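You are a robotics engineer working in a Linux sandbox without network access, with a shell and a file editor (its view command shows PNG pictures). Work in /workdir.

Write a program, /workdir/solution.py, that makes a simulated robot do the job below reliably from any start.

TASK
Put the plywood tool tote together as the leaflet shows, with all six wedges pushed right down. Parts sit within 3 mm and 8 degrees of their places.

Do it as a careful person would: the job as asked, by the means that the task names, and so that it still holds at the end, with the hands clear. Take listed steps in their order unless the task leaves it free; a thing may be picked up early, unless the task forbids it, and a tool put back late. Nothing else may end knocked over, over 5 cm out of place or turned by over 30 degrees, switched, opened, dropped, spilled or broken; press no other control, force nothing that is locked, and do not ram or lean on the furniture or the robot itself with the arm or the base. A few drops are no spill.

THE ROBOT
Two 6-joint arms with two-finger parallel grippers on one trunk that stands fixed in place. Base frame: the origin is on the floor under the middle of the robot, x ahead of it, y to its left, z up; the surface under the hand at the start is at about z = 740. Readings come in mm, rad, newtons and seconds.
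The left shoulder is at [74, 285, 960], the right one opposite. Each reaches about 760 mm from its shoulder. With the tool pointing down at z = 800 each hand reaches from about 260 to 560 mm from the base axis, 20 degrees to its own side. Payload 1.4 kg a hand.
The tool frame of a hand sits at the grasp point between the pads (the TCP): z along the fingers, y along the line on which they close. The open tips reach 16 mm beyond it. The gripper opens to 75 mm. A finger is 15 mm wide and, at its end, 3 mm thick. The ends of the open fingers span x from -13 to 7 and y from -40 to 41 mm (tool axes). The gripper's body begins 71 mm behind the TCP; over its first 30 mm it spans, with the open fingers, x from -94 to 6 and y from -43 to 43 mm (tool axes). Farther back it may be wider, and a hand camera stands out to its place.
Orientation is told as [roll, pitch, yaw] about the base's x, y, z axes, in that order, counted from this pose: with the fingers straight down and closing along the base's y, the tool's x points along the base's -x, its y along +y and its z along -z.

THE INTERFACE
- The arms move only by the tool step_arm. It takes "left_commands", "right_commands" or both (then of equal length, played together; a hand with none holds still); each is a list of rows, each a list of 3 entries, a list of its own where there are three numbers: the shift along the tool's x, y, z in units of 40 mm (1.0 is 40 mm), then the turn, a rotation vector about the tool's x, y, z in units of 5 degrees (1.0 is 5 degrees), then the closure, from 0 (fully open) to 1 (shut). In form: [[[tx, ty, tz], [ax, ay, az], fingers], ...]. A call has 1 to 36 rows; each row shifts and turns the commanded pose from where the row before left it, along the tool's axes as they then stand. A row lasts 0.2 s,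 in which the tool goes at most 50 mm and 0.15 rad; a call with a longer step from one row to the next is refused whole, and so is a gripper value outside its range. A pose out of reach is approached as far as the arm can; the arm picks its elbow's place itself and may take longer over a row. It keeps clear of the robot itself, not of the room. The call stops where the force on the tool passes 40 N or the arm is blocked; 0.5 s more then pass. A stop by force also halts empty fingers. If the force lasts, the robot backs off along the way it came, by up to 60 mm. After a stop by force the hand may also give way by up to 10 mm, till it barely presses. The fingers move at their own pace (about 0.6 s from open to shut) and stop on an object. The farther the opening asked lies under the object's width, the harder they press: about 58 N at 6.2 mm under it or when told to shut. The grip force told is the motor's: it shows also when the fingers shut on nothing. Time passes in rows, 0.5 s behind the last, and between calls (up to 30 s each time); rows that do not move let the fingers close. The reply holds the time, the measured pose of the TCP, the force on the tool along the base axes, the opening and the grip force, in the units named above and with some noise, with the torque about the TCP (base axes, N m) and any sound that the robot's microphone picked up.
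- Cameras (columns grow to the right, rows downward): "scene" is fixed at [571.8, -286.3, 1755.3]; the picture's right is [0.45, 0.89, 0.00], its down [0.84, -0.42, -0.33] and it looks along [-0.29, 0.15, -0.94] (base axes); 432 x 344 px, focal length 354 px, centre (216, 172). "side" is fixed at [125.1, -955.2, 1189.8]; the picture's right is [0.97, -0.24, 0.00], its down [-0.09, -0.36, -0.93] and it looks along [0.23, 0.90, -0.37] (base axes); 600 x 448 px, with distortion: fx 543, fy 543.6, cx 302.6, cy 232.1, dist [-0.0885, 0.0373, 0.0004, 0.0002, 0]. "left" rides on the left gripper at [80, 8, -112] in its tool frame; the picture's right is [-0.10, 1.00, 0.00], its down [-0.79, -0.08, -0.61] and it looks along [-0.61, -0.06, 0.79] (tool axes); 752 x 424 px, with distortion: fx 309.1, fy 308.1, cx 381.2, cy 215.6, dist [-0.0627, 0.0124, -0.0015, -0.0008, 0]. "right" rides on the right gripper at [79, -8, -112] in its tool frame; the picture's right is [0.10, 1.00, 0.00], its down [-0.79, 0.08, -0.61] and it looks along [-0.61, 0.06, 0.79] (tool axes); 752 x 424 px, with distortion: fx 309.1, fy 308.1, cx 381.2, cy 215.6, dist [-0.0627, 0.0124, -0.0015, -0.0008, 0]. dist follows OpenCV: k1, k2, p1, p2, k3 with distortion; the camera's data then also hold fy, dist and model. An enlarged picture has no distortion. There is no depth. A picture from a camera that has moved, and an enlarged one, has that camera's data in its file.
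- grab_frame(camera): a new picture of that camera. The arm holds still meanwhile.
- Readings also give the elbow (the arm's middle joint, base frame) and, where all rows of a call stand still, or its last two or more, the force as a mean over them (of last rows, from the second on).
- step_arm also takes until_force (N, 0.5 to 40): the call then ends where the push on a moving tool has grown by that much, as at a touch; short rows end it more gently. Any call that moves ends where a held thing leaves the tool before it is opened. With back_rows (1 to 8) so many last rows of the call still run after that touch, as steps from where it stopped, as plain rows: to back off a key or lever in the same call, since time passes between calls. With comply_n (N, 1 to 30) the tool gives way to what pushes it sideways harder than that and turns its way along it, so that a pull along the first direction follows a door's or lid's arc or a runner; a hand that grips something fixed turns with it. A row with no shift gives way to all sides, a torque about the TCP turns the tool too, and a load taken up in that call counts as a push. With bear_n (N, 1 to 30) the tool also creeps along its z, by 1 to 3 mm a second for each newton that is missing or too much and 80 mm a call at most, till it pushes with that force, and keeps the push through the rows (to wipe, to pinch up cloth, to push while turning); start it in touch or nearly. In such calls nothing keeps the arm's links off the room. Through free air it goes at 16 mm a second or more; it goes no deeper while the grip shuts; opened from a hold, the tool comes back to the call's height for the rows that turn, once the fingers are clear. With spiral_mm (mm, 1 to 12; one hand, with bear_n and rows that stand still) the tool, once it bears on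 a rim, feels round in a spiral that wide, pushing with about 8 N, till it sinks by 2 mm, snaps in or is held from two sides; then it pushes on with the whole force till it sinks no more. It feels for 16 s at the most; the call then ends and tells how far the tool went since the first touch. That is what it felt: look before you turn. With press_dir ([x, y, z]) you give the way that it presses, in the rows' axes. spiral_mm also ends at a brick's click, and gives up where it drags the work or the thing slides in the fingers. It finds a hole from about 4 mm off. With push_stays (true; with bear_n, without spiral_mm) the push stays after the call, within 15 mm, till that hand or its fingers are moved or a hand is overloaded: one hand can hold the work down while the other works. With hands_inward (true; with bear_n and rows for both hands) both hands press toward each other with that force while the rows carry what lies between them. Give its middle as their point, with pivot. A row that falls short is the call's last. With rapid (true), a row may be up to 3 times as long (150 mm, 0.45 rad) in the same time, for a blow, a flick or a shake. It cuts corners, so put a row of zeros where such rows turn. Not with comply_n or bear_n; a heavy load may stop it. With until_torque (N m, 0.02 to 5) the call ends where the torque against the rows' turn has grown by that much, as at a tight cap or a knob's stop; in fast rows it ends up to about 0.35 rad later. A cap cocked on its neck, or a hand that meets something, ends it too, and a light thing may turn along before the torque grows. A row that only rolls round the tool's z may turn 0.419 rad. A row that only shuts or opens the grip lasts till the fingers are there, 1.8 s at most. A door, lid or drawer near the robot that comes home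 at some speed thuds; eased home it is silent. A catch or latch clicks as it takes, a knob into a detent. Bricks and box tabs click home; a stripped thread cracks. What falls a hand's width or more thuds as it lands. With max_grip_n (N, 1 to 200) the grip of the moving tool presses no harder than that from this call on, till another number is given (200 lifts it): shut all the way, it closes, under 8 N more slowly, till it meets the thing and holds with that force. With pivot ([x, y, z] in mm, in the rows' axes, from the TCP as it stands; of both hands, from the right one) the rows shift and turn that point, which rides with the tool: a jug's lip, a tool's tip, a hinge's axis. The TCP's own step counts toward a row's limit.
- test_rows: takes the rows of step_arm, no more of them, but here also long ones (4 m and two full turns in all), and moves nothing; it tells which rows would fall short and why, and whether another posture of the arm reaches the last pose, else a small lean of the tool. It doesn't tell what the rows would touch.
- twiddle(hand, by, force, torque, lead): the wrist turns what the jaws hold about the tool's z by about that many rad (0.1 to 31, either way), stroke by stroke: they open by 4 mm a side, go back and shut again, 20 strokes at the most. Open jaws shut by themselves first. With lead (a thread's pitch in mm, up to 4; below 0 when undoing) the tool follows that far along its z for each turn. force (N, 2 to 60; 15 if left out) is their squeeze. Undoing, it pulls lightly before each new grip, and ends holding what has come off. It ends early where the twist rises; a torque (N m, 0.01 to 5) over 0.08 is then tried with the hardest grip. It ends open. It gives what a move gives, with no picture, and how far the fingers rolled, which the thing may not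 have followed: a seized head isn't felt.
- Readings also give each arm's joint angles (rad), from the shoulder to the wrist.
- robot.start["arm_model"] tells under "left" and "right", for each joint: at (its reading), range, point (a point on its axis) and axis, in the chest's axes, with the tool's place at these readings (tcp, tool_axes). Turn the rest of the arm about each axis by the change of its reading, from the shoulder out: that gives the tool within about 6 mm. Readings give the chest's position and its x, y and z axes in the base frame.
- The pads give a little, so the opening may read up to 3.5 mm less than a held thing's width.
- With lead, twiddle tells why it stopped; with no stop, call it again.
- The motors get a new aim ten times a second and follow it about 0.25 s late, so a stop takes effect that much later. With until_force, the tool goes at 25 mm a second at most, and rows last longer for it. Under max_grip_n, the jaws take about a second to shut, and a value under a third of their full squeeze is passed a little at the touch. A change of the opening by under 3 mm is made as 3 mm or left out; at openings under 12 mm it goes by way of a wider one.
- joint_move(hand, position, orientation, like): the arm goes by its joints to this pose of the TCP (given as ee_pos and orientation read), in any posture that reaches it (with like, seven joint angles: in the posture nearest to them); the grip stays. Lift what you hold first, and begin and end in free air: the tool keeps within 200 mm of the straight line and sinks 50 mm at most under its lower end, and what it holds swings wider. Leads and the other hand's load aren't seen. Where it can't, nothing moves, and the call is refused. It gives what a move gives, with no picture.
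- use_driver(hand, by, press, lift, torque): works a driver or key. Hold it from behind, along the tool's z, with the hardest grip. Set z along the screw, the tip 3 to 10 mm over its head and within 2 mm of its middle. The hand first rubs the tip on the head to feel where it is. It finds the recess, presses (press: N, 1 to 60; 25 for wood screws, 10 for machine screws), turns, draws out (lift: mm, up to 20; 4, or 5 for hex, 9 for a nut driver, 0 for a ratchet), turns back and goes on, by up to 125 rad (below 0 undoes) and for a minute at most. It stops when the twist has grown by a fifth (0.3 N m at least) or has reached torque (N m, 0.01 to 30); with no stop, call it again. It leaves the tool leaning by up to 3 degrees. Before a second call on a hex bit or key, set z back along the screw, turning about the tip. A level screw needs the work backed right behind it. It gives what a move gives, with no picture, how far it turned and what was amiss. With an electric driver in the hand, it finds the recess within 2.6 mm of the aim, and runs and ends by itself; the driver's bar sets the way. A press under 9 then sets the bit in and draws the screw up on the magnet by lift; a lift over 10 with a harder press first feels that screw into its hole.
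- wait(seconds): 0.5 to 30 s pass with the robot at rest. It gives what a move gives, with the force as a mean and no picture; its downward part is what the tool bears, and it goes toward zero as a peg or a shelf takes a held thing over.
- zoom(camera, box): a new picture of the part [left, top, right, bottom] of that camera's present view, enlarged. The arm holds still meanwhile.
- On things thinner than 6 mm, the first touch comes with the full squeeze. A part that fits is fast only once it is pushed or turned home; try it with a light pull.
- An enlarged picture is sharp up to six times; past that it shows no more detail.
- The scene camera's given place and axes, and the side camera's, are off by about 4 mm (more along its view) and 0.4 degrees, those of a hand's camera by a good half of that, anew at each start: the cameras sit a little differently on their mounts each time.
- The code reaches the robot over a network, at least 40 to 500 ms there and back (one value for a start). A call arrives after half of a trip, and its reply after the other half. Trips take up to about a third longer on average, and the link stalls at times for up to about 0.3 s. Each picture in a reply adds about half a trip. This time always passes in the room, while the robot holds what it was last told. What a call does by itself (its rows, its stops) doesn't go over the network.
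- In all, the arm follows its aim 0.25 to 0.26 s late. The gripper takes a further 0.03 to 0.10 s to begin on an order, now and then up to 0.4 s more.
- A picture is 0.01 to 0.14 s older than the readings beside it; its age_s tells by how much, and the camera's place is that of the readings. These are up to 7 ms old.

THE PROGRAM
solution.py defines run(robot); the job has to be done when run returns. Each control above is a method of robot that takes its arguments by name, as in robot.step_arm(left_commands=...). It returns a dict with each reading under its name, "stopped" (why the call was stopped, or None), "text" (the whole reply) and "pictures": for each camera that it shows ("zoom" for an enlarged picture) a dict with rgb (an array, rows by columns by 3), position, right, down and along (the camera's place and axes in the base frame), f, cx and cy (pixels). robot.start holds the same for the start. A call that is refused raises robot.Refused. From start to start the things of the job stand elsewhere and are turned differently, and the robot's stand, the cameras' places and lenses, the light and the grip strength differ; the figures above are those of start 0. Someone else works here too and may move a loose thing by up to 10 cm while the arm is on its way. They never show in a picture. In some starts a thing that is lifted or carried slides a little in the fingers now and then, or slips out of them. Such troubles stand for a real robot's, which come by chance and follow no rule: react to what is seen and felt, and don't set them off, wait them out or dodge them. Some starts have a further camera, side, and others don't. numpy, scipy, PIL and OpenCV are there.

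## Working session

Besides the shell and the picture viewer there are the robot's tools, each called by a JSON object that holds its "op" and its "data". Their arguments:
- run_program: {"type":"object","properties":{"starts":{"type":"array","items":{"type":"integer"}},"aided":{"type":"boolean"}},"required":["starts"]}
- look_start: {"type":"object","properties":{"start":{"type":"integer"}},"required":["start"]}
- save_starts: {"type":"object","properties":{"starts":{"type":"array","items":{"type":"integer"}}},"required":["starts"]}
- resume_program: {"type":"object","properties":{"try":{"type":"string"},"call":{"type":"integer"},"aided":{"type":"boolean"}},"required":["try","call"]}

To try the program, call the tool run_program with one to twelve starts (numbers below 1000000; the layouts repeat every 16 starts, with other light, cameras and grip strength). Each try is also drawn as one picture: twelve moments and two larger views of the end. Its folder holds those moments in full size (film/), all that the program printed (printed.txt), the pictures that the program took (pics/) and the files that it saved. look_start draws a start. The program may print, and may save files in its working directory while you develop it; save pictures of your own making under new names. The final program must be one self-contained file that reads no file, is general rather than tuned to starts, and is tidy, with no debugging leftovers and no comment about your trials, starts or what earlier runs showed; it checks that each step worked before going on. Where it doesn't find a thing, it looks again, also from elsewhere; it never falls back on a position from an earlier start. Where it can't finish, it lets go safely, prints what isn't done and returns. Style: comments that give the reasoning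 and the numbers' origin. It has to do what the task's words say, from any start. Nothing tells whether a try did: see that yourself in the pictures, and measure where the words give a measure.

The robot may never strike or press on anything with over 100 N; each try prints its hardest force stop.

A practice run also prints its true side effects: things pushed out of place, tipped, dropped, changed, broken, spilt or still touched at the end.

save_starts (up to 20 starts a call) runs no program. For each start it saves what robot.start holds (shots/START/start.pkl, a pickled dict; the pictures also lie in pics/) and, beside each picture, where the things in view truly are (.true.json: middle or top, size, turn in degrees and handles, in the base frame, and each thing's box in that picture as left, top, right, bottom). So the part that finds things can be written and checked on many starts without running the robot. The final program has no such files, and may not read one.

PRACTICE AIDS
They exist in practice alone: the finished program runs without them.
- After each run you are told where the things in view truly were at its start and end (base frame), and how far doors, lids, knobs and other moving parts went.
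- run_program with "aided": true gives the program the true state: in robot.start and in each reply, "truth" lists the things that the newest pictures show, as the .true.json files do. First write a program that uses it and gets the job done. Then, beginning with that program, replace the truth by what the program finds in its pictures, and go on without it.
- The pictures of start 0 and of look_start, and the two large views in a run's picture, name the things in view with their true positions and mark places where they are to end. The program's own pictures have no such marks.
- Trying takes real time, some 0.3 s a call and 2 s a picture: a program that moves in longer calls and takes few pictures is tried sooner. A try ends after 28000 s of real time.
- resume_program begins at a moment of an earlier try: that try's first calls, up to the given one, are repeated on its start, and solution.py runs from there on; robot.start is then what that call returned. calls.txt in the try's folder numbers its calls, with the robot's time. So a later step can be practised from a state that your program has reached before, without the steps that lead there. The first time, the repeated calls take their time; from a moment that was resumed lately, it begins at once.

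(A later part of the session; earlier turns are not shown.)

```bash
cd /workdir; cat src/i_plan.py
```

```text
# ---------------------------------------------------------------------------
# Choosing a hand and a grasp
# ---------------------------------------------------------------------------

# T is the hand in the part's frame and width the part's between the pads; come and span are the same
# before the fingers shut. They come and go wider than the part by gape. Depth is the way from where
# the fingertips first pass the part.
GRASP = np.dtype([("T", float, (4, 4)), ("width", float), ("come", float, (4, 4)), ("span", float),
                  ("gape", float), ("depth", float), ("cost", float)])


def pinches(shape, tips, axis, width, leans, cost, down=-Z, gape=16.0):
    """Grasps that close along axis with the fingertips at one of the tips, turned about that axis
    by leans (degrees) from the direction down. Those are left out where the part is in the hand's way."""
    grasps = []
    for tip, lean, y in itertools.product(np.array(tips, float), leans, (axis, -axis)):
        z = rot(axis * lean * DEG) @ down
        backs = np.arange(160.0)
        depth = backs[shape.distance(tip - np.outer(backs, z)) < 5].max()
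        T = pose(tip - FINGERTIP * z, np.c_[cross(y, z), y, z])
        grasps.append((T, width, T, width, gape, depth, cost(tip, lean)))
    grasps = np.array(grasps, GRASP)
    centres, radii = hand_balls(width + 2.0, len(grasps))
    room = shape.distance(carried(grasps["T"], centres).reshape(-1, 3)).reshape(len(grasps), -1) - 1.2 * radii
    return grasps[room.min(1) > 0.5]


def bar_grasps(axis, width, down, depth, rolls):
    """Far out the hand can only point outward, so it may come rolled round the bar. The shutting
    pads roll the bar flat, unless they come within some 13 degrees of its diagonal."""
    flat = pinches(BAR, [x * X + depth * down for x in (-124, 124)], axis, width, range(-60, 61, 10),
                   lambda tip, lean: abs(lean) / 100 + 0.2 - depth / 30, down)
    grasps, rolls = np.tile(flat, len(rolls)), np.repeat(rolls, len(flat)) * DEG
    grasps["come"][:, :3] = Rotation.from_rotvec(np.outer(rolls, X)).as_matrix() @ grasps["T"][:, :3]
    grasps["span"] = width * np.cos(rolls) + (36 - width) * np.abs(np.sin(rolls))
    grasps["cost"] += 2 * np.abs(rolls)
    return grasps


def edge_grasps(shape, xs, z, axis, width, gape):
    return np.concatenate([pinches(shape, [(x, 2 * s, z) for x in xs], axis, width, range(-50, 51, 10),
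                                   lambda tip, lean: abs(lean) / 60 + abs(tip[0]) / 150 + 3 / gape, s * Y, gape) for s in (1, -1)])


def backed(hands, way):
    """Hand poses drawn back along the fingers."""
    hands = hands.copy()
    hands[..., :3, 3] -= np.asarray(way)[..., None] * hands[..., :3, 2]
    return hands


def upright(tip, lean):
    return tip[2] / 60 + abs(tip[0]) / 60 + abs(lean) / 100


# The fingertips touch first, so they are put near the line of the push that seats the part.
GRASPS = {
    FLOOR: pinches(FLOOR, [(x, y, 24) for x in (-131, 131) for y in (-TENON_Y, TENON_Y)], Y, 26, range(-60, 61, 10),
                   lambda tip, lean: abs(lean) / 100),
    END: pinches(END, [(0, 0, z) for z in (70, 85, 100)], Y, 9, range(-50, 51, 10), upright),
    # Far out the hand has to lean out of a side's plane; it then holds the tooth between the two upper slots.
    SIDE: np.concatenate([pinches(SIDE, [(x, 0, z) for x in (-60, 0, 60) for z in (22, 32)], Y, 9, range(-60, 61, 10), upright),
                          pinches(SIDE, [(0, 0, 39)], X, 56.6, range(-55, 56, 5), lambda tip, lean: 1.2 + abs(lean) / 50, gape=5.5)]),
    DIVIDER: pinches(DIVIDER, [(0, 0, 22), (0, 0, 32)], Y, 9, range(-60, 61, 10), upright),
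    BAR: np.concatenate([bar_grasps(Y, 20, -Z, 6, [0, -13, 13, -26, 26]), bar_grasps(Y, 20, -Z, 1, [0]),
                         bar_grasps(Z, 16, Y, 6, [-22, -30, -38]), bar_grasps(Z, 16, -Y, 6, [22, 30, 38])]),
    WEDGE: np.concatenate([pinches(WEDGE, [(x, 0, z) for x in (-3, 0, 3) for z in (10, 16)], Y, 16, range(-100, 101, 5),
                                   lambda tip, lean: tip[2] / 30 + abs(tip[0]) / 10),
                           pinches(WEDGE, [(0, y, z) for y in (-3, 0, 3) for z in (10, 16)], X, 12, range(-130, 131, 5),
                                   lambda tip, lean: tip[2] / 30 + abs(tip[1]) / 10)] +
                          # One that lies close to something may have to be taken by either end of its head.
                          [pinches(WEDGE, [(0, 0, 3), (0, 0, 23)], axis, width, [s * a for s in (1, -1) for a in range(70, 131, 10)],
                                   lambda tip, lean: 1.2) for axis, width in ((Y, 16), (X, 12))])}
# A part that lies flat is taken by its edges, 2.5 mm over the table, and then passed to the other hand.
# Where it is too wide for that, a finger goes into a slot or a mortise.
EDGE_GRASPS = {
    END: np.concatenate([edge_grasps(END, (-30, 30), 11.6, Z, 23.2, 8), edge_grasps(END, (-70.25, 70.25), 80, X, 19.5, 5.5)]),
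    SIDE: np.concatenate([edge_grasps(SIDE, (-75, -55, 0, 55, 75), 27, Z, 54, 16), edge_grasps(SIDE, [0], 43, X, 56.6, 5.5),
                          edge_grasps(SIDE, (-115.25, 115.25), 11, X, 11.5, 5.5)]),
    DIVIDER: np.concatenate([edge_grasps(DIVIDER, (-40, 40), 27, Z, 54, 16), edge_grasps(DIVIDER, (-66.25, 66.25), 11, X, 11.5, 5.5)]),
    BAR: edge_grasps(BAR, (-80, 0, 80), 0, Z, 16, 16)}
HOVER = 35.0    # how far from the part they wait for the first look

# For each kind of seat: the part's points that have to meet their openings, the mm left to go
# at each such meeting, and the newtons that push it home, try after try.
JOINTS = {"end": ([(-TENON_Y, 0, 30), (TENON_Y, 0, 30)], [38], (5, 7, 8)),
          "wedge": ([(0, 0, -SHANK)], [SHANK], (12, 18, 26)),
          "side": ([(-END_X, 0, 0), (END_X, 0, 0)], [54, 27], (4, 8, 14)),
          "divider": ([(-SIDE_Y, 0, 0), (SIDE_Y, 0, 0)], [54, 27], (4, 8, 14)),
          "bar": ([(138, 0, 0)], [247, 38], (0, 0, 0, 0, 0)),
          "block": ([(0, 0, -SHANK)], [SHANK], (2, 5)),
          "holder": ([(-30, 0, 0), (30, 0, 0)], [16], (2, 5)),
          "rest": ([(-70, 0, 0), (70, 0, 0)], [0], (1.5,)),
          "table": ([(0, 0, 0)], [0], (1.5,))}
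# A part may go in askew, which gains the arm 4 mm of reach a degree, and be let go before it
# binds. The height that it turns about; then degrees of tilt and of yaw, and the mm left to go.
WEDGE_ASKEW = (-5, [(tilt, yaw, min(abs(tilt) + 1.3 * abs(yaw), 14) * (abs(tilt) > 3 or yaw != 0))
                    for tilt in (-3, 0, 3, 6, 9, 12) for yaw in (0, -4, 4, -8, 8)])
ASKEW = {"wedge": WEDGE_ASKEW, "block": WEDGE_ASKEW, "bar": (0, [(0, 0, 0), (2, 0, 0), (4, 0, 0)]),
         "rest": (0, [(0, 0, 0), (0, 0, 4)] + [(s * tilt, 0, tilt / 8) for tilt in (13, 26, 35) for s in (1, -1)])}
# What the ends sweep as they go on, with room for the hands, in the floor's frame.
BUILDING_ROOM = Shape([box(-200, 200, -100, 100, 0, 150)])


class Seat:
    """Where a part belongs on a body, and the straight way (in that body's axes) by which it gets there."""

    def __init__(self, kind, shape, on, local, way=-Z, left=0.0, cost=0.0):
        self.kind, self.shape, self.on, self.local, self.way = kind, shape, on, local, way
        keys, self.gates, self.pushes = JOINTS[kind]
        self.keys = np.array(keys, float) * (np.sign(local[:3, 0] @ way) if kind == "bar" else 1)
        self.depth, self.left, self.cost = self.gates[0], left, cost
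        self.part, self.tries = None, 0

    def is_done(self):
        return self.part is not None and self.part.home is not None

    def aside(self):
        """Where a part waits beside its way in: an end clear of the table, a wedge clear of the end."""
        return 8.0 * Z * (self.kind == "end") + 6 * np.sign(self.local[0, 3]) * self.on.T[:3, 0] * (self.kind == "wedge")

    def facing(self, part):
        """The seat, straight, for the part the way round that it is."""
        return max(self.ways()[:2], key=lambda way: np.trace(way.at()[:3, :3].T @ part.T[:3, :3]))

    def direction(self):
        return self.on.T[:3, :3] @ self.way

    def at(self, short=0.0):
        return shifted(self.on.T @ self.local, -short * self.direction())

    def ways(self):
        """The seat with the part either way round, straight first and then ever more askew."""
        height, options = ASKEW.get(self.kind, (0, [(0, 0, 0)]))
        outward = np.sign(self.on.T[0, 1]) * X      # turning about this swings the part's foot away from the robot
        ways = []
        for tilt, yaw, left in options:
            turn = (outward * tilt + Z * yaw) * DEG
            T = twisted(self.local, np.r_[0, 0, 0, turn], apply(self.local, height * Z))
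            cost = abs(tilt) / (5 if self.depth else 20) + abs(yaw) / 4 + 0.5 * bool(left)
            way = rot(turn) @ self.way if self.depth else self.way
            ways += [Seat(self.kind, self.shape, self.on, T @ half, way, left, cost) for half in (np.eye(4), HALF_TURN)]
        return sorted(ways, key=lambda way: way.cost)


class Planner(Survey):
    def strain(self, arm, hands, opening, bodies, allow):
        """How ill each hand pose suits the arm: near 0 with room all round, infinite where it doesn't fit.
        The margins that are asked for shrink as allow goes from 0 to 1."""
        cost = np.full(len(hands), np.inf)
        q = arm.reach(hands)
        left = spare(q) / DEG
        able = left > 5 - 4 * allow
        if able.any():
            centres, radii = arm.balls(q[able], np.broadcast_to(opening, len(hands))[able], load=False)
            # The fingertips are placed by sight; farther from them, errors of angle add up.
            need = 1.2 + 0.06 * norm(centres - carried(hands[able], FINGERTIP * Z[None]), axis=2)
            room = (clearance(centres, radii, bodies) - np.minimum(need, 14)).min(1)
            cost[able] = np.where(room > -2.5 * allow, np.exp(-np.maximum(room, -3) / 4), np.inf) + 1.5 * np.exp(-(left[able] - 5) / 10)
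        return cost

    def rate(self, arm, stages, bodies, allow=0.0):
        """The worst strain over the stages, each hand poses and openings."""
        worst = np.zeros(len(stages[0][0]))
        for hands, opening in stages:
            k = np.isfinite(worst)
            if k.any():
                worst[k] = np.maximum(worst[k], self.strain(arm, hands[k], np.broadcast_to(opening, len(k))[k], bodies, allow))
        return worst

    def downward(self, count, lean):
        """Random hand poses at the origin, with the fingers within so many degrees of straight down."""
        hands = np.tile(np.eye(4), (count, 1, 1))
        angles = self.random.uniform((-180, 180 - lean, -180), 180, (count, 3))
        hands[:, :3, :3] = Rotation.from_euler("ZYZ", angles, degrees=True).as_matrix()
        return hands

    def is_blind(self, arm, hands, point, bodies):
        """At which of the hand poses the bodies hide the point from the hand's camera."""
        return ~unhidden(point, (hands @ arm.camera.local)[:, :3, 3], bodies)

    def rate_taking(self, arm, part, grasps, allow=0.0):
        hands, wide = part.T @ grasps["come"], grasps["span"] + grasps["gape"]
        stages = [(backed(hands, share * (grasps["depth"] + HOVER)), wide) for share in (0, 1, 0.33, 0.67)]
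        stages += [(shifted(hands, up * Z), grasps["width"]) for up in (15, 30)]
        bodies = self.obstacles(arm, [part], other=False)
        costs = self.rate(arm, stages, bodies, allow)
        if part.shape is WEDGE:     # it is small enough to be hidden altogether
            costs += sum(2.5 * self.is_blind(arm, poses, apply(part.T, 16 * Z) + 4 * Z, bodies) for poses, _ in stages[:2])
        return costs

    def rate_seating(self, arm, part, way, grasps, allow=0.0):
        hands = way.at(way.left) @ grasps["T"]
        stages = [(backed(hands, share * (grasps["depth"] + 15)), grasps["width"] + grasps["gape"]) for share in (0, 1, 0.5)]
        stages += [(way.at(short) @ grasps["T"], grasps["width"]) for short in np.linspace(way.left, way.depth + 15, 4)[1:]]
        bodies = self.obstacles(arm, [part], other=False)
        costs = self.rate(arm, stages, bodies, allow)
        if way.kind in ("wedge", "block"):
            # The camera should see the tip over its hole; within 20 degrees of the wedge's axis the head hides it.
            over = way.at(SHANK + 6)
            eyes = (grasps["T"] @ arm.camera.local)[:, :3, 3] + SHANK * Z
            costs += 1.5 * self.is_blind(arm, over @ grasps["T"], apply(over, -SHANK * Z), bodies)
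            costs += 0.6 * (eyes[:, 2] > np.cos(20 * DEG) * norm(eyes, axis=1))
        if way.kind == "bar":       # it is pushed from its rear end, and in a grip in which it can't roll
            costs[(grasps["T"][:, 0, 3] * way.keys[0, 0] > 0) | (grasps["span"] > grasps["width"] + 3.5)] = np.inf
        return 1.5 * costs + way.cost

    def shunning(self, arm, hands):
        """A cost for hand poses within some 50 mm and 20 degrees of one at which a move has failed."""
        costs = np.zeros(len(hands))
        for T in arm.failures:
            squared_angle = 3 - (hands[:, :3, :3] * T[:3, :3]).sum((1, 2))
            costs += 2.5 * np.exp(-(norm(hands[:, :3, 3] - T[:3, 3], axis=1) / 50) ** 2 - squared_angle / (20 * DEG) ** 2)
        return costs

    def plan(self, parts, seats, allow=0.0):
        """For each part and seat that one grip can join: cost, arm, grasp, and the way into the seat."""
        plans, grasps = {}, GRASPS[seats[0].shape] if seats else None
        takings = [np.array([self.rate_taking(arm, part, grasps, allow) + self.shunning(arm, part.T @ grasps["come"]) for part in parts])
                   + grasps["cost"] for arm in self.arms] if parts and seats else []
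        for seat in seats:
            for way in seat.ways():
                for arm, taking in zip(self.arms, takings):
                    # Grasps that can't better any plan so far are not rated.
                    best = np.array([plans.get((part, seat), (np.inf,))[0] for part in parts])
                    able = (taking + way.cost + 0.5 < np.minimum(best, best.min() + 3)[:, None]).any(0)
                    if able.any():
                        costs = (taking[:, able] + self.rate_seating(arm, parts[0], way, grasps[able], allow) +
                                 self.shunning(arm, way.at() @ grasps["T"][able]))
                        for part, row, least in zip(parts, costs, best):
                            if row.min() < least:
                                plans[part, seat] = (row.min(), arm, grasps[able][row.argmin()], way)
        return plans

    def hole_seats(self):
        return [Seat("block", WEDGE, self.block, inv(self.block.T) @ T) for T in self.free_holes()]

    def seats(self):
        """The leaflet's steps 2 to 7; within a step the order is free, and the bar may go in from either end."""
        floor, across = self.floor, rot(Z * np.pi / 2)
        return [[Seat("end", END, floor, pose((s * END_X, 0, 0), across), -s * X) for s in (1, -1)],
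                [Seat("wedge", WEDGE, floor, pose((s * HOLE_X, t * TENON_Y, DECK_Z))) for s in (1, -1) for t in (1, -1)],
                [Seat("side", SIDE, floor, pose((0, s * SIDE_Y, DECK_Z))) for s in (-1, 1)],
                [Seat("divider", DIVIDER, floor, pose((s * DIVIDER_X, 0, DECK_Z), across)) for s in (1, -1)],
                [Seat("bar", BAR, floor, pose((0, 0, WINDOW_Z)), s * X) for s in (1, -1)],
                [Seat("wedge", WEDGE, self.bar, pose((s * HOLE_X, 0, 8))) for s in (1, -1)]]

    def spare_parts(self, shape):
        return [part for part in self.of(shape) if not any(seat.part is part for step in self.steps for seat in step)]

    def open_seats(self):
        """What is left of the first step that isn't done."""
        for step in self.steps:
            todo = [seat for seat in step if not seat.is_done()]
            if len(todo) > (step[0].kind == "bar"):
                return todo
        return []

    def rest_seats(self):
        """Places to lay the bar down: on the table, or on its rest."""
        places = [Body("table", None, T) for T in self.clearings(BAR, LIES[BAR][:1])[:25]]
        return [Seat("rest", BAR, place, np.eye(4)) for place in places] + [Seat("rest", BAR, self.rest, pose(27 * Z))]

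    def table_seats(self, lies):
        return [Seat("table", WEDGE, Body("table"), T) for T in self.clearings(WEDGE, lies)[:90]]

    def clearings(self, shape, lies):
        """Poses on the table that are well away from all else and from the tote to come."""
        low, high = self.table_top
        places = self.random.uniform((*low, -np.pi), (600, high[1], np.pi), (int(25 * shape.radius), 3))
        poses = np.array([pose((x, y, TABLE + height), rot(Z * yaw) @ R)
                          for (x, y, yaw), (R, height) in zip(places, itertools.cycle(lies))])
        points = carried(poses, shape.outline[::3])
        bodies = self.things + [self.trunk, Body("", BUILDING_ROOM, self.floor.T)]
        room = clearance(points, np.zeros(points.shape[1]), bodies, table=False).min(1)
        return poses[(room > 25) & ((points[..., :2] > low) & (points[..., :2] < high)).all((1, 2))]

    def places_to_lay(self, shape):
        """Lists of places where a part can be put down and taken anew, the safer ones first."""
        if shape is WEDGE:
            return [self.hole_seats(), self.table_seats(WEDGE_LIES[:1]), self.table_seats(WEDGE_LIES[1:])]
        if shape is BAR:
            return [self.rest_seats()]
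        return [[Seat("holder", shape, holder, pose((along * (shape.high[0] - 48), y, 9)))       # both ribs still hold it
                 for holder, y, along in itertools.product(self.of(HOLDER), HOLDER_SLOTS.values(), (0, -1, 1))
                 if not any(panel.parent is holder and abs(panel.local[1, 3] - y) < 20 for panel in self.things)]]

    def plan_among(self, things, *arguments):
        """The plans that there would be if these things stood on the bench."""
        now, self.things = self.things, things
        try:
            return self.plan(*arguments)
        finally:
            self.things = now

    def by_way_of(self, parts, stops, seats, allow, things):
        """The first of two moves that bring a part to one of the seats, with a change of grip at one of the stops."""
        moves, tried = [], set()
        for (part, stop), plan in sorted(self.plan(parts, stops, allow).items(), key=lambda item: item[1][0]):
            if stop not in tried and len(moves) < 4 and len(tried) < 30:
                tried.add(stop)
                others = [thing for thing in things if thing is not part]
                onward = self.plan_among(others, [Body(part.name, part.shape, stop.at())], seats, allow)
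                moves += [(plan[0] + min(o[0] for o in onward.values()), (part, stop) + plan)] if onward else []
        return min(moves, key=lambda move: move[0])[1] if moves else None

    def meeting(self, arm, part, lie, seats):
        """Where the arm, with the part at that pose in its hand, can pass it to the other hand in a grip
        that suits one of the seats: the arm's angles, the other's grasp and the seat. Or None."""
        other, grasps = arm.other, GRASPS[part.shape]
        seating = np.array([np.min([self.rate_seating(other, part, way, grasps) for way in seat.ways()], 0) for seat in seats])
        able = np.isfinite(seating.min(0))
        grasps, seating = grasps[able], seating[:, able]

        def costs():
            hands, wide = arm.hand.T @ lie @ grasps["come"], grasps["span"] + grasps["gape"]
            stages = [(backed(hands, share * (grasps["depth"] + HOVER)), wide) for share in (0, 1)] + [(shifted(hands, 30 * Z), wide)]
            rated = self.rate(other, stages, self.obstacles(other, [part], other=False)) + seating.min(0) + grasps["cost"]
            giver = arm.bodies + [Body("", body.shape, shifted(body.T, -50 * arm.hand.T[:3, 2])) for body in (arm.hand, arm.stalk)]
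            for (poses, _), least in zip(stages, (12, 25)):
                k = np.isfinite(rated)
                if k.any():
                    room = clearance(*other.balls(other.reach(poses[k]), wide[k]), giver, 40, table=False).min(1)
                    rated[k] += np.where(room > least, np.exp((least - room) / 8), np.inf)
            return rated + self.shunning(other, hands)

        # Over the table, between the shoulders, and so high that the part clears the tote whichever way it hangs.
        near = self.table_top[0, 0]
        middles = self.random.uniform((near + 60, -100, TABLE + 280), (near + 220, 100, TABLE + 380), (3000, 3))
        poses = np.tile(np.eye(4), (len(middles), 1, 1))
        poses[:, :3, :3] = Rotation.from_quat(self.random.normal(size=(len(middles), 4))).as_matrix()
        poses[:, :3, 3] = middles - poses[:, :3, :3] @ part.shape.middle
        options = arm.reach(poses @ inv(lie))
        bodies = self.obstacles(arm, [part], other=False)
        q = self.best_of(arm, options[spare(options) > 15 * DEG], lambda qs: self.room(arm, qs, bodies) > 25,
                         lambda: costs().min(), 100) if able.any() else None
        if q is None:
            return None
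        arm.show(q)
        k = costs().argmin()
        arm.show(arm.q, arm.aim - arm.q)
        return q, grasps[k], seats[seating[:, k].argmin()]

    def passing_move(self, parts, seats, allow):
        """A move that takes a part only to pass it on; it has no way into the seat."""
        grasps = np.concatenate([GRASPS[parts[0].shape], EDGE_GRASPS[parts[0].shape]])
        for part, arm in itertools.product(parts, self.arms):
            costs = self.rate_taking(arm, part, grasps, allow) + grasps["cost"] + self.shunning(arm, part.T @ grasps["come"])
            for k in np.argsort(costs + self.random.uniform(0, 1, len(costs)))[:6]:     # the chance gives them variety
                meeting = costs[k] < np.inf and self.meeting(arm, part, inv(grasps["T"][k]), seats)
                if meeting:
                    return part, meeting[2], costs[k], arm, grasps[k], None
        return None

    def tidying_move(self, allow):
        """Loose wedges go into their block first: there they are out of the ends' way, can't be knocked over,
        and stand as the seats want them. The bar is moved while it can be reached, if the tote will hide it."""
        wedges = [w for w in self.spare_parts(WEDGE) if w.parent is not self.block and w is not self.waiting]
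        holes = self.hole_seats()
        plans = self.plan(wedges, holes, allow)
        if plans:
            key = min(plans, key=lambda k: plans[k][0])
            return key + plans[key]
        # One that lies badly is laid down at a better angle, from where it goes into a hole or at least onto its tip.
        move = wedges and (self.by_way_of(wedges, self.table_seats(WEDGE_LIES), holes, allow, self.things) or
                           self.by_way_of(wedges, self.table_seats(WEDGE_LIES[1:]), self.table_seats(WEDGE_LIES[:1])[:30], allow, self.things))
        if move or any(seat.part for seat in self.steps[0]):
            return move
        later = [Body("", seat.shape, seat.local, seat.on) for step in self.steps[:4] for seat in step]
        later += [thing for thing in self.things if thing.shape not in (END, SIDE, DIVIDER)]
        if not self.plan_among(later, [self.bar], self.steps[4], allow):
            return self.by_way_of([self.bar], self.rest_seats(), self.steps[4], allow, later)
        return None

    def building_move(self, allow):
        todo = self.open_seats()
        parts = self.spare_parts(todo[0].shape)
        plans = self.plan(parts, todo, allow)
        # A change of grip comes first if without it a seat would get no part, or a part that is needed no seat.
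        bare = [seat for seat in todo if not any((part, seat) in plans for part in parts)]
        idle = [part for part in parts if not any((part, seat) in plans for seat in todo)]
        if not plans or (len(parts) == len(todo) and (bare or idle)):
            move, places = None, self.places_to_lay(todo[0].shape)
            for stops in places:
                move = move or self.by_way_of(idle or parts, stops, bare or todo, allow, self.things)
            if todo[0].shape is not WEDGE:      # a wedge is too small for two hands
                move = move or self.passing_move(idle or parts, bare or todo, allow)
                lying = [part for part in parts if part.T[2, 2] < 0.7]
                move = move or (self.passing_move(lying, places[0], allow) if lying else None)
            self.waiting = move and move[0]
            if move or not plans:
                return move
        if todo[0].kind == "bar":
            key = min(plans, key=lambda k: plans[k][0])
        else:
            # Of the best way to share the parts out, the hardest move comes first, while there is most room.
            shares = min(itertools.permutations(parts, len(todo)),
                         key=lambda share: sum(plans.get(key, (20,))[0] for key in zip(share, todo)))
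            key = max((key for key in zip(shares, todo) if key in plans), key=lambda k: plans[k][0])
        return key + plans[key]

    def next_move(self):
        """Part, seat, cost, arm, grasp and way. Narrower margins are taken only where the full ones give nothing."""
        for kind_of_move, allow in itertools.product((self.tidying_move, self.building_move), (0.0, 0.6)):
            move = kind_of_move(allow)
            if move:
                return move
        raise Trouble(f"no hand can bring a {self.open_seats()[0].kind} to its place")
```

```bash
cd /workdir; cat src/j_work.py
```

```text
# ---------------------------------------------------------------------------
# Taking a part and setting it in
# ---------------------------------------------------------------------------

IN_PLANE = np.array([1, 0, 1, 0, 1, 0])     # the pads square a part up; only these ways can it lie off between them


def offsets(part, way, up=0.0):
    """How far the part's key points lie short of their seat, and how they lie beside the way there."""
    gaps = apply(way.at(), way.keys) + up * Z - apply(part.T, way.keys)
    short = gaps @ way.direction()
    return short, gaps - np.outer(short, way.direction())


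class Worker(Planner):
    # Seeing the part

    def views(self, arm, part, eyes, points, whole, get):
        """Pictures for placing a part: a wedge needs an enlarged one, the other parts fill the view as it is."""
        pictures = [get(arm.camera)] if whole or part.shape is not WEDGE else []
        if part.shape is WEDGE:
            pictures.append(get(arm.camera, corners_of([part]), 32))
        return pictures + [get(eye, points, 45) for eye in eyes]

    def place(self, pictures, part, guesses):
        """Fits all that is in view. The part has few edges beside the rest, so it also gets a search of its own
        from each guess (a pose on its parent and its looseness). Later ones have to do clearly better; the second
        is tried only if the first isn't good, and the rest only if both are poor."""
        part.local, basis = guesses[0]
        fit = self.fit(pictures, {part: basis}, 3)
        best = joint = (fit.seen(part)[1] + 0.03, part.local)
        for k, (part.local, looseness) in enumerate(guesses):
            count, share = Fit(pictures, [part], self.hiders(), {part: looseness}, 4).seen(part)
            best = max(best, (share * (count > 0.6 * fit.seen(part)[0]) - 0.07 * min(k, 2), part.local), key=lambda b: b[0])
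            if k < 2 and (best[0] > 0.8 - 0.2 * k or fit.seen(part)[0] < 12):
                break
        part.local = best[1]
        return fit if best is joint else self.fit(pictures, {part: basis / 3}, 1)

    def is_plausible(self, fit, bodies):
        """Where things are right, 60 % or more of their edges are found, and elsewhere some 30 %."""
        count, share = fit.seen(*bodies)
        return count < 12 or share > 0.42

    def check_seen(self, fit, bodies, name):
        if not self.is_plausible(fit, bodies):
            raise Trouble(f"the {name} is not where it should be")

    def sight(self, arm, part, whole):
        """Places the hand and a part that it is about to take."""
        play = ((0.6, 0.4, 0.3), (1, 1, 2)) if part.shape is WEDGE else ((1, 0.3, 0), (0.1, 0, 0.2))
        pictures = self.views(arm, part, [], None, whole, self.picture)
        fit = self.fit(pictures, {part: loose(*play, part.T)} if part.parent and part.home is None else {}, 3)
        if part.shape is WEDGE and not self.is_plausible(fit, [part]):
            self.lose(part)
        self.check_seen(fit, [part], part.name)

    def in_hand(self, arm, slip):
        """How a held part may lie between the pads: it slides by slip mm and swings about the fingertips.
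        The bar, held by two edges, may also have rolled a little."""
        part = arm.held
        basis = loose((slip, 0.3, slip), (0.6, 1.5 * slip, 0.7), arm.hand.T, apply(arm.hand.T, FINGERTIP * Z) - part.T[:3, 3])
        return np.hstack([basis, loose(0, (2 * slip, 0, 0), part.T)]) if arm.holds_by_edges() else basis

    def watch(self, arm, eyes=(), points=None, whole=False, slip=0.8):
        """Places the held part and what is round it, by the hand's own camera and the other eyes."""
        part, meant = arm.held, arm.grasp["T"]
        if not arm.has_hold():
            raise Trouble(f"the {part.name} has slipped out")
        off = difference(inv(arm.lie @ meant), np.eye(4))
        local = arm.lie if part.shape is BAR else inv(meant @ twisted(np.eye(4), off * IN_PLANE))
        pictures = self.views(arm, part, eyes, points, whole, self.picture)
        # It may have slid down between the pads, or swung about the fingertips.
        down, wide = unit(arm.hand.T[2, :3] * (-1, 0, -1)), self.in_hand(arm, 5)
        slides = np.r_[0, np.arange(12, 45 + arm.grasp["depth"] * bool(eyes) / 2, 10)]
        moves = [np.r_[mm * down, 0, 0, 0] for mm in slides] + [np.r_[0, 0, 0, Y * a * DEG] for a in (-45, -22, 22, 45)]
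        fit = self.place(pictures, part, [(local, self.in_hand(arm, slip))] + [(twisted(local, move, FINGERTIP * Z), wide) for move in moves])
        # The hand's own camera gives the same picture each time, with the same error in depth, which mustn't add up.
        if eyes or norm(apply(part.local, part.shape.corners) - apply(local, part.shape.corners), axis=1).max() > 2:
            arm.lie = part.local
        say("     in hand", (difference(inv(part.local @ meant), np.eye(4)) / SHIFT_TURN).round(1), fit.seen(part))
        return fit

    def examine(self, arm):
        """A hand's own camera sees a panel edge on, and may miss that it has slid. So the other looks at it from aside."""
        part, other = arm.held, arm.other
        points = np.vstack([corners_of([part]), corners_of([part]) - 40 * Z])

        def cost():
            view = self.imagined(other.camera)
            aside = abs(unit(other.camera.T[:3, 3] - points.mean(0)) @ arm.hand.T[:3, 1])
            return -4 * aside * self.count_seen(view, part) / len(part.shape.edge) - 0.2 * min(len(self.in_view([view])), 3)

        bodies = self.obstacles(other)
        q = None if other.held else self.best_of(other, self.viewpoints(other, points.mean(0), 220, 400, 5),
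                                                 lambda qs: self.room(other, qs, bodies) > 25, cost)
        corners = q is not None and self.route(other, q, bodies)
        if corners:
            self.go_by(other, corners)
            self.watch(arm, [other.camera], points, True, 2)
            self.park(other)
        else:
            self.watch(arm, [self.scene], points, True, 2)

    def inspect(self, arm, part, seat, eyes=()):
        """Places a part that has been let go, as it was left or in its seat. Returns whether it is right in."""
        way = seat.facing(part)
        if arm is None:
            arm = max(self.arms, key=lambda a: a.sign * part.T[1, 3] - 1000 * bool(a.held))
            self.hand_view(arm, apply(part.T, part.shape.outline), 150 + part.shape.radius)
        gap = min(norm(way.at()[:3, 3] - part.T[:3, 3]), 20)
        basis = loose(1 + np.abs(way.direction()) * gap / 3, 1.5 + gap / 3)
        points = self.focus(way, part, 0)
        if sum(self.count_seen(p, part) for p in self.views(arm, part, eyes, points, False, self.imagined)) < 20:
            self.hand_view(arm, apply(part.T, part.shape.outline), 150)
        pictures = self.views(arm, part, eyes, points, False, self.picture)
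        seated = way.local if part.parent else way.at()
        fit = self.place(pictures, part, [(part.local, basis), (seated, loose(1, 1.5))])
        short, beside = offsets(part, way)
        say("   left at", short.round(1), (beside @ way.on.T[:3, :3]).round(1).tolist(),
            (difference(part.T, way.at())[3:] @ way.on.T[:3, :3] / DEG).round(1), fit.seen(part))
        if not fit.agrees([part], 10, 0.42):
            self.lose(part)
            raise Trouble(f"the {part.name} hasn't stayed where it was put")
        if part.parent is None:     # one picture tells its height badly, but it lies on the table
            part.T = twisted(way.at(), difference(part.T, way.at()) * (1, 1, 0, 0, 0, 1))
        # Well within the task's 3 mm and 8 degrees; a wedge has to be down to what a picture can tell.
        return (short.max() < (1.0 if part.shape is WEDGE else 1.8) and short.min() > -3 and
                norm(beside, axis=1).max() < 2.8 and norm(difference(part.T, way.at())[3:]) < 6 * DEG)

    def focus(self, way, part, gate):
        """What an enlarged picture has to show of the part and its seat."""
        keys = np.vstack([apply(way.at(short), way.keys) for short in (gate - 16, gate + 10)])
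        return np.vstack([keys - 40 * Z, keys + 25 * Z]) if part.shape is BAR else np.vstack([keys, corners_of([part])])

    # Taking

    def make_room(self, arm, hands):
        """Sends the other arm away if it is near any of these poses."""
        angles = np.array([arm.angles(T) for T in hands])
        if not arm.other.busy and self.room(arm, angles, arm.other.bodies, table=False).min() < 28:
            self.park(arm.other)

    def withdraw(self, arm):
        """Takes the hand out of a tight place, by the way that was noted on going in."""
        way_out, arm.way_out, arm.busy = arm.way_out, None, False
        if way_out is not None:
            if arm.push.any():
                arm.relax()
            must(arm.line(way_out, 10, 0.5))

    def close_on(self, arm, part, grasp):
        """Brings the open fingers round the part, by sight, and shuts them."""
        def hand(back=0.0):
            return backed(part.T @ grasp["come"], back)

        def slip():
            return inv(hand(back)) @ arm.hand.T

        def miss():
            return np.abs((apply(slip(), FINGERTIP * Z) - FINGERTIP * Z) / (2.0, 1.5, 2.5)).max()

        arm.opening, arm.grasp = grasp["span"] + grasp["gape"], grasp.copy()
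        arm.grasp["T"], arm.grasp["width"] = grasp["come"], grasp["span"]
        arm.failures.append(hand())     # till it has worked
        self.make_room(arm, [hand(), hand(grasp["depth"])])
        self.travel(arm, arm.angles(hand(grasp["depth"] + HOVER)))
        self.sight(arm, part, True)
        if self.rate_taking(arm, part, np.array([grasp]), 1.0)[0] == np.inf:
            raise Trouble(f"the {part.name} can't be taken as planned")
        arm.way_out = hand(grasp["depth"] + HOVER)
        must(arm.line(hand(grasp["depth"] + 3), 15, 1.0, 3))
        self.sight(arm, part, False)
        for back in [grasp["depth"] + 3, 0] if grasp["gape"] < 10 else [0]:       # fingers that enter slots are lined up first
            for _ in range(2):
                must(arm.settle(hand(back), miss))
                self.sight(arm, part, False)
                say("take miss", round(miss(), 2), difference(slip(), np.eye(4)) / SHIFT_TURN)
                if miss() < 1.2:
                    break
        arm.lie = inv(grasp["come"] @ twisted(np.eye(4), difference(slip(), np.eye(4)) * IN_PLANE))
        arm.set_opening(0)
        say("gap", arm.gap)
        if part.shape is BAR:
            arm.follow_roll()
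        if not arm.has_hold():
            arm.set_opening(grasp["span"] + grasp["gape"])
            self.doubted.add(part)
            raise Trouble(f"the fingers have missed the {part.name}")
        arm.failures.pop()

    def take(self, arm, part, grasp, lift):
        self.close_on(arm, part, grasp)
        part.parent, part.local, part.home = arm.hand, arm.lie, None
        arm.held, arm.way_out = part, None
        if lift:
            must(arm.line(shifted(arm.hand.T, lift * Z), 6, 0.6))
        self.watch(arm, slip=1.0 if grasp["span"] == grasp["width"] else 2.0)

    # Setting in

    def best_way(self, arm, seat):
        """The way into the seat that suits the part as it really lies in the hand, or None."""
        grasp = np.array([arm.grasp])
        grasp["T"], grasp["span"] = inv(arm.held.local), grasp["width"] + 4 * arm.holds_by_edges()
        for allow in (0.0, 1.0):
            best = (np.inf, None)
            for way in seat.ways():
                if way.cost < best[0]:
                    best = min(best, (self.rate_seating(arm, arm.held, way, grasp, allow)[0], way), key=lambda b: b[0])
            if best[1]:
                return best[1]
        return None

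    def bring(self, arm, seat):
        """Carries the held part to just before its seat, with a look from higher up on the way in case
        someone has moved things. Returns the way in, or None if there is none with this grip."""
        def waiting(way, up):
            return shifted(way.at(way.depth + 15), up * Z + (1 + up / 20) * way.aside()) @ inv(arm.held.local)

        way = self.best_way(arm, seat)
        if way is None or seat.part is arm.held:        # the latter is in its seat already, but not right in
            return way
        self.make_room(arm, [waiting(way, 0), way.at(way.left) @ inv(arm.held.local)])
        for up in (60, 85, 40):
            q = arm.reach(waiting(way, up), 2)
            if spare(q) > 0 and self.room(arm, q, self.obstacles(arm, other=False))[0] > 15:
                self.travel(arm, q)
                self.check_seen(self.watch(arm, whole=True), self.group(seat.on), seat.on.name)
                way = self.best_way(arm, seat)
                break
        if way:
            self.travel(arm, arm.angles(waiting(way, 0)))
            arm.way_out = waiting(way, 0)
        return way

    def footholds(self, arm, margin):
        """Angles that have the shut fingertips 18 mm over the floor, between its feet. Room between
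        the ends is scarce, so the poses with the best margin(angles) are varied over a few rounds."""
        low, high = np.array([(-np.pi, 0, -np.pi, -60, -48), (np.pi, 60 * DEG, np.pi, 60, 48)])
        numbers = self.random.uniform(low, high, (1500, 5))
        for _ in range(4):
            azimuth, lean, spin, x, y = numbers.T
            T = np.tile(np.eye(4), (len(x), 1, 1))
            T[:, :3, :3] = Rotation.from_euler("ZYZ", np.c_[azimuth, np.pi - lean, spin]).as_matrix()
            T[:, :3, 3] = apply(self.floor.T, np.c_[x, y, np.full(len(x), DECK_Z + 18)])
            q = arm.reach(backed(T, FINGERTIP))
            able = spare(q) > 10 * DEG
            if not able.any():
                return q[able]
            q, margins = q[able], margin(q[able])
            best = numbers[able][np.argsort(-np.minimum(margins, 4))[:40]]
            numbers = np.clip(np.repeat(best, 8, 0) + self.random.normal(0, 0.04 * (high - low), (8 * len(best), 5)), low - (9, 0, 9, 0, 0), high + (9, 0, 9, 0, 0))
        return q

    def helper_for(self, arm, way, gate):
        """Brings the other hand to where its camera best shows how the held part meets the gate. For an end
        it also holds the floor down, which is too light to stay put. Returns the further cameras to use."""
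        part, other, holds = arm.held, arm.other, way.kind == "end"
        across = np.eye(3) - 0.7 * np.outer(way.direction(), way.direction())

        def doubt():
            pictures = self.views(arm, part, [other.camera], self.focus(way, part, gate), True, self.imagined)
            shown = self.in_view(pictures)
            fit = Fit(pictures, shown, self.hiders(), self.freedoms(pictures, shown, {part: self.in_hand(arm, 2)}), 0)
            spreads = fit.doubt_between(part, way.on, apply(part.T, way.keys), fit.foreseen())
            return np.sqrt(np.linalg.eigvalsh(across @ spreads @ across).max())

        def margin(qs):
            centres, radii = other.balls(qs, other.opening)
            apart = clearance(centres, radii, ghosts, 50, table=False).min(1)
            return np.minimum(clearance(centres, radii, bodies).min(1) - (11 if holds else 25), (apart - 30) / 2)

        if way.kind not in ("end", "side", "divider", "bar", "wedge"):     # the other seats are roomy
            return []
        ghosts = []     # the working arm all along its way
        for short in np.linspace(way.left, gate + 15, 2 + int(gate / 80)):
            arm.show(arm.angles(way.at(short) @ inv(part.local)))
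            ghosts += [Body("", body.shape, body.T) for body in arm.bodies + [part]]
        arm.show(arm.q, arm.aim - arm.q)
        bodies, other.opening = self.obstacles(other), 0 if holds else 75
        middle = self.focus(way, part, gate).mean(0)
        options = self.footholds(other, margin) if holds else self.viewpoints(other, middle, 200, 460, 15)
        q = self.best_of(other, options, lambda qs: margin(qs) > 0, lambda: 8 * doubt(), 20)
        if q is None:
            say("no helper")
            self.park(other)
            return [self.scene]
        self.travel(other, q)
        self.fit([self.picture(other.camera)], tries=3)
        say("doubt with other", doubt())
        if holds:
            height = apply(inv(self.floor.T), apply(other.hand.T, FINGERTIP * Z))[2] - DECK_Z
            other.busy, other.way_out = True, shifted(other.hand.T, 8 * Z)
            down = shifted(other.hand.T, -height * Z)
            must(other.line(down, 6))
            must(other.line(down, force=-14 * Z, shake=0.5, calm=3))
        return [other.camera]

    def feed(self, arm, way):
        """Lines the held part up before each gate, eases it through, and pushes it home. Returns the further cameras used."""
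        part = arm.held
        up = 4.0 * (way.kind == "end")      # an end is lined up clear of the table, where nothing drags it
        lead = 3.5 * (way.kind in ("end", "bar"))       # a tongue may still stick on its chamfer

        def hand(short, aside=0.0 * Z):
            return shifted(way.at(short), aside) @ inv(part.local)

        def miss():
            beside = offsets(part, way, up)[1] * (1, 1, 0.3 if up else 1)
            return norm(beside, axis=1).max() / (1.6 if part.shape in (BAR, END) else 1.2)

        def look(gate, whole=False):
            fit = self.watch(arm, eyes, self.focus(way, part, gate), whole)
            self.check_seen(fit, [part], part.name)
            self.check_seen(fit, self.group(way.on), way.on.name)
            short, beside = offsets(part, way)
            arm.way_out = shifted(arm.hand.T, way.aside() - max(way.depth + 18 - short.min(), 0) * way.direction())
            say("   at", short.round(1), (beside @ way.on.T[:3, :3]).round(1).tolist(),
                (difference(part.T, way.at())[3:] @ way.on.T[:3, :3] / DEG).round(1), "bias", (arm.bias / DEG).round(1))
            return short.max()

        def push(short, newtons, aside=0.0 * Z, pace=4):
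            point = apply(way.at(short), way.keys).mean(0)
            must(arm.line(hand(short, aside), pace, 1.0, 3, newtons * way.direction() - 3 * Z * bool(up), point))

        def passes(gate):
            for _ in range(3):
                must(arm.settle(hand(gate + 5.5, up * Z), miss))
                look(gate)
                if miss() < 1:
                    break
            if up:
                must(arm.line(hand(gate + 7, -1.5 * Z), 3, 0.8, 2))
                push(gate + 7, 0)
                push(gate - 14, 4)
            else:
                push(gate - lead - 7, 0, pace=3)
            aside = np.zeros(3)
            for radius in (2.5, 3.5, 5):
                if look(gate) < gate - lead - 2.5:
                    return True
                # It has met the rim. Pressed on lightly, it is slid toward the opening and round it.
                aside = np.clip(aside + offsets(part, way)[1].mean(0), -6, 6)
                push(gate - lead - 1, 2.5, aside)
                must(arm.stir(way.direction(), radius))
                say("   stirred", radius, aside.round(1))
            return look(gate) < gate - lead - 2.5

        arm.busy = True
        gates = [gate for gate in way.gates if way.left + 3 < gate < offsets(part, way)[0].max() + 6]
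        eyes = self.helper_for(arm, way, (gates + [0])[0])
        look((gates + [0])[0], True)
        for gate in gates:
            if way.kind == "bar" and gate != gates[0]:
                # Borne on the window's sill, the bar adds more to the tote's hold on the table than to its drag.
                for short in np.linspace(gates[0] - 15, gate + 20, 5)[1:]:
                    must(arm.line(hand(short, -3 * Z), 8, 0.8, 1))
                    if look(gates[0]) > short + 20:
                        raise Trouble("the bar drags the tote along")
                eyes = self.helper_for(arm, way, gate)
                look(gate)
            if not any(passes(gate) for _ in range(3)):
                raise Trouble(f"the {part.name} doesn't go in")
        beyond = 0.0
        for newtons in [0] if way.left else way.pushes:
            push(way.left - beyond, newtons)
            short = look(0)
            if (-0.8 if part.shape is BAR else -np.inf) < short < 0.8:
                break
            beyond += short * (part.shape is BAR)       # it has no stop, and friction holds it back
        arm.relax()
        if way.depth and short > way.gates[-1] - 2.5:
            raise Trouble(f"the {part.name} isn't far enough in to be let go")
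        return eyes

    def release(self, arm):
        arm.held, arm.way_out = None, backed(arm.hand.T, arm.grasp["depth"] + 15)
        arm.set_opening(arm.grasp["width"] + arm.grasp["gape"])
        self.withdraw(arm)

    def press(self, part, seat, newtons):
        """Presses the middle of the part's top down with shut fingertips. Returns the arm that did, if one can."""
        way, top = seat.facing(part), np.array([0, 0, part.shape.high[2]])
        turns = self.downward(900, 50)[:, :3, :3]
        # Leaning fingertips touch with the lowest side of their 12 x 6 mm end.
        touch = np.c_[np.tanh(-4 * turns[:, 2, :2]) * (5, 2.5) - (0.7, 0), np.full(len(turns), FINGERTIP)]

        def hands(T, up):
            poses = np.tile(np.eye(4), (len(turns), 1, 1))
            poses[:, :3, :3], poses[:, :3, 3] = turns, apply(T, top) + up * Z - (turns @ touch[..., None])[..., 0]
            return poses

        costs = []
        for arm in self.arms:
            stages = [(hands(way.at(), 3), 0.0), (hands(part.T, 25), 0.0)]
            costs.append(self.rate(arm, stages, self.obstacles(arm, [part], other=False), 0.3) + 3 * (1 + turns[:, 2, 2]) +
                         0.1 * np.nan_to_num(travel_time(arm.reach(stages[1][0]), arm.q)))
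        which, k = np.unravel_index(np.argmin(costs), (2, len(turns)))
        if costs[which][k] == np.inf:
            return None
        arm = self.arms[which]
        say("PRESS", arm.side, newtons, "lean", round(angle_between(turns[k, :, 2], -Z) / DEG), round(costs[which][k], 1))
        arm.opening = 0
        self.make_room(arm, [hands(part.T, 0)[k]])
        self.travel(arm, arm.angles(hands(part.T, 25)[k]))
        self.inspect(arm, part, seat)
        arm.way_out, over = hands(part.T, 30)[k], hands(part.T, 5)[k]
        must(arm.settle(over, lambda: norm((arm.hand.T @ (*touch[k], 1) - over @ (*touch[k], 1))[:2]) / 1.5))
        must(arm.line(hands(part.T, 0)[k], 3, 0.8))
        goal = way.at(max(offsets(part, way)[0].mean() - 15, 0))       # on a part that is stuck, each mm more adds 0.6 N
        for force in (2, newtons):
            must(arm.line(hands(goal, 0)[k], 4, 0.8, 3, -force * Z, apply(goal, top)))
        self.withdraw(arm)
        return arm
```

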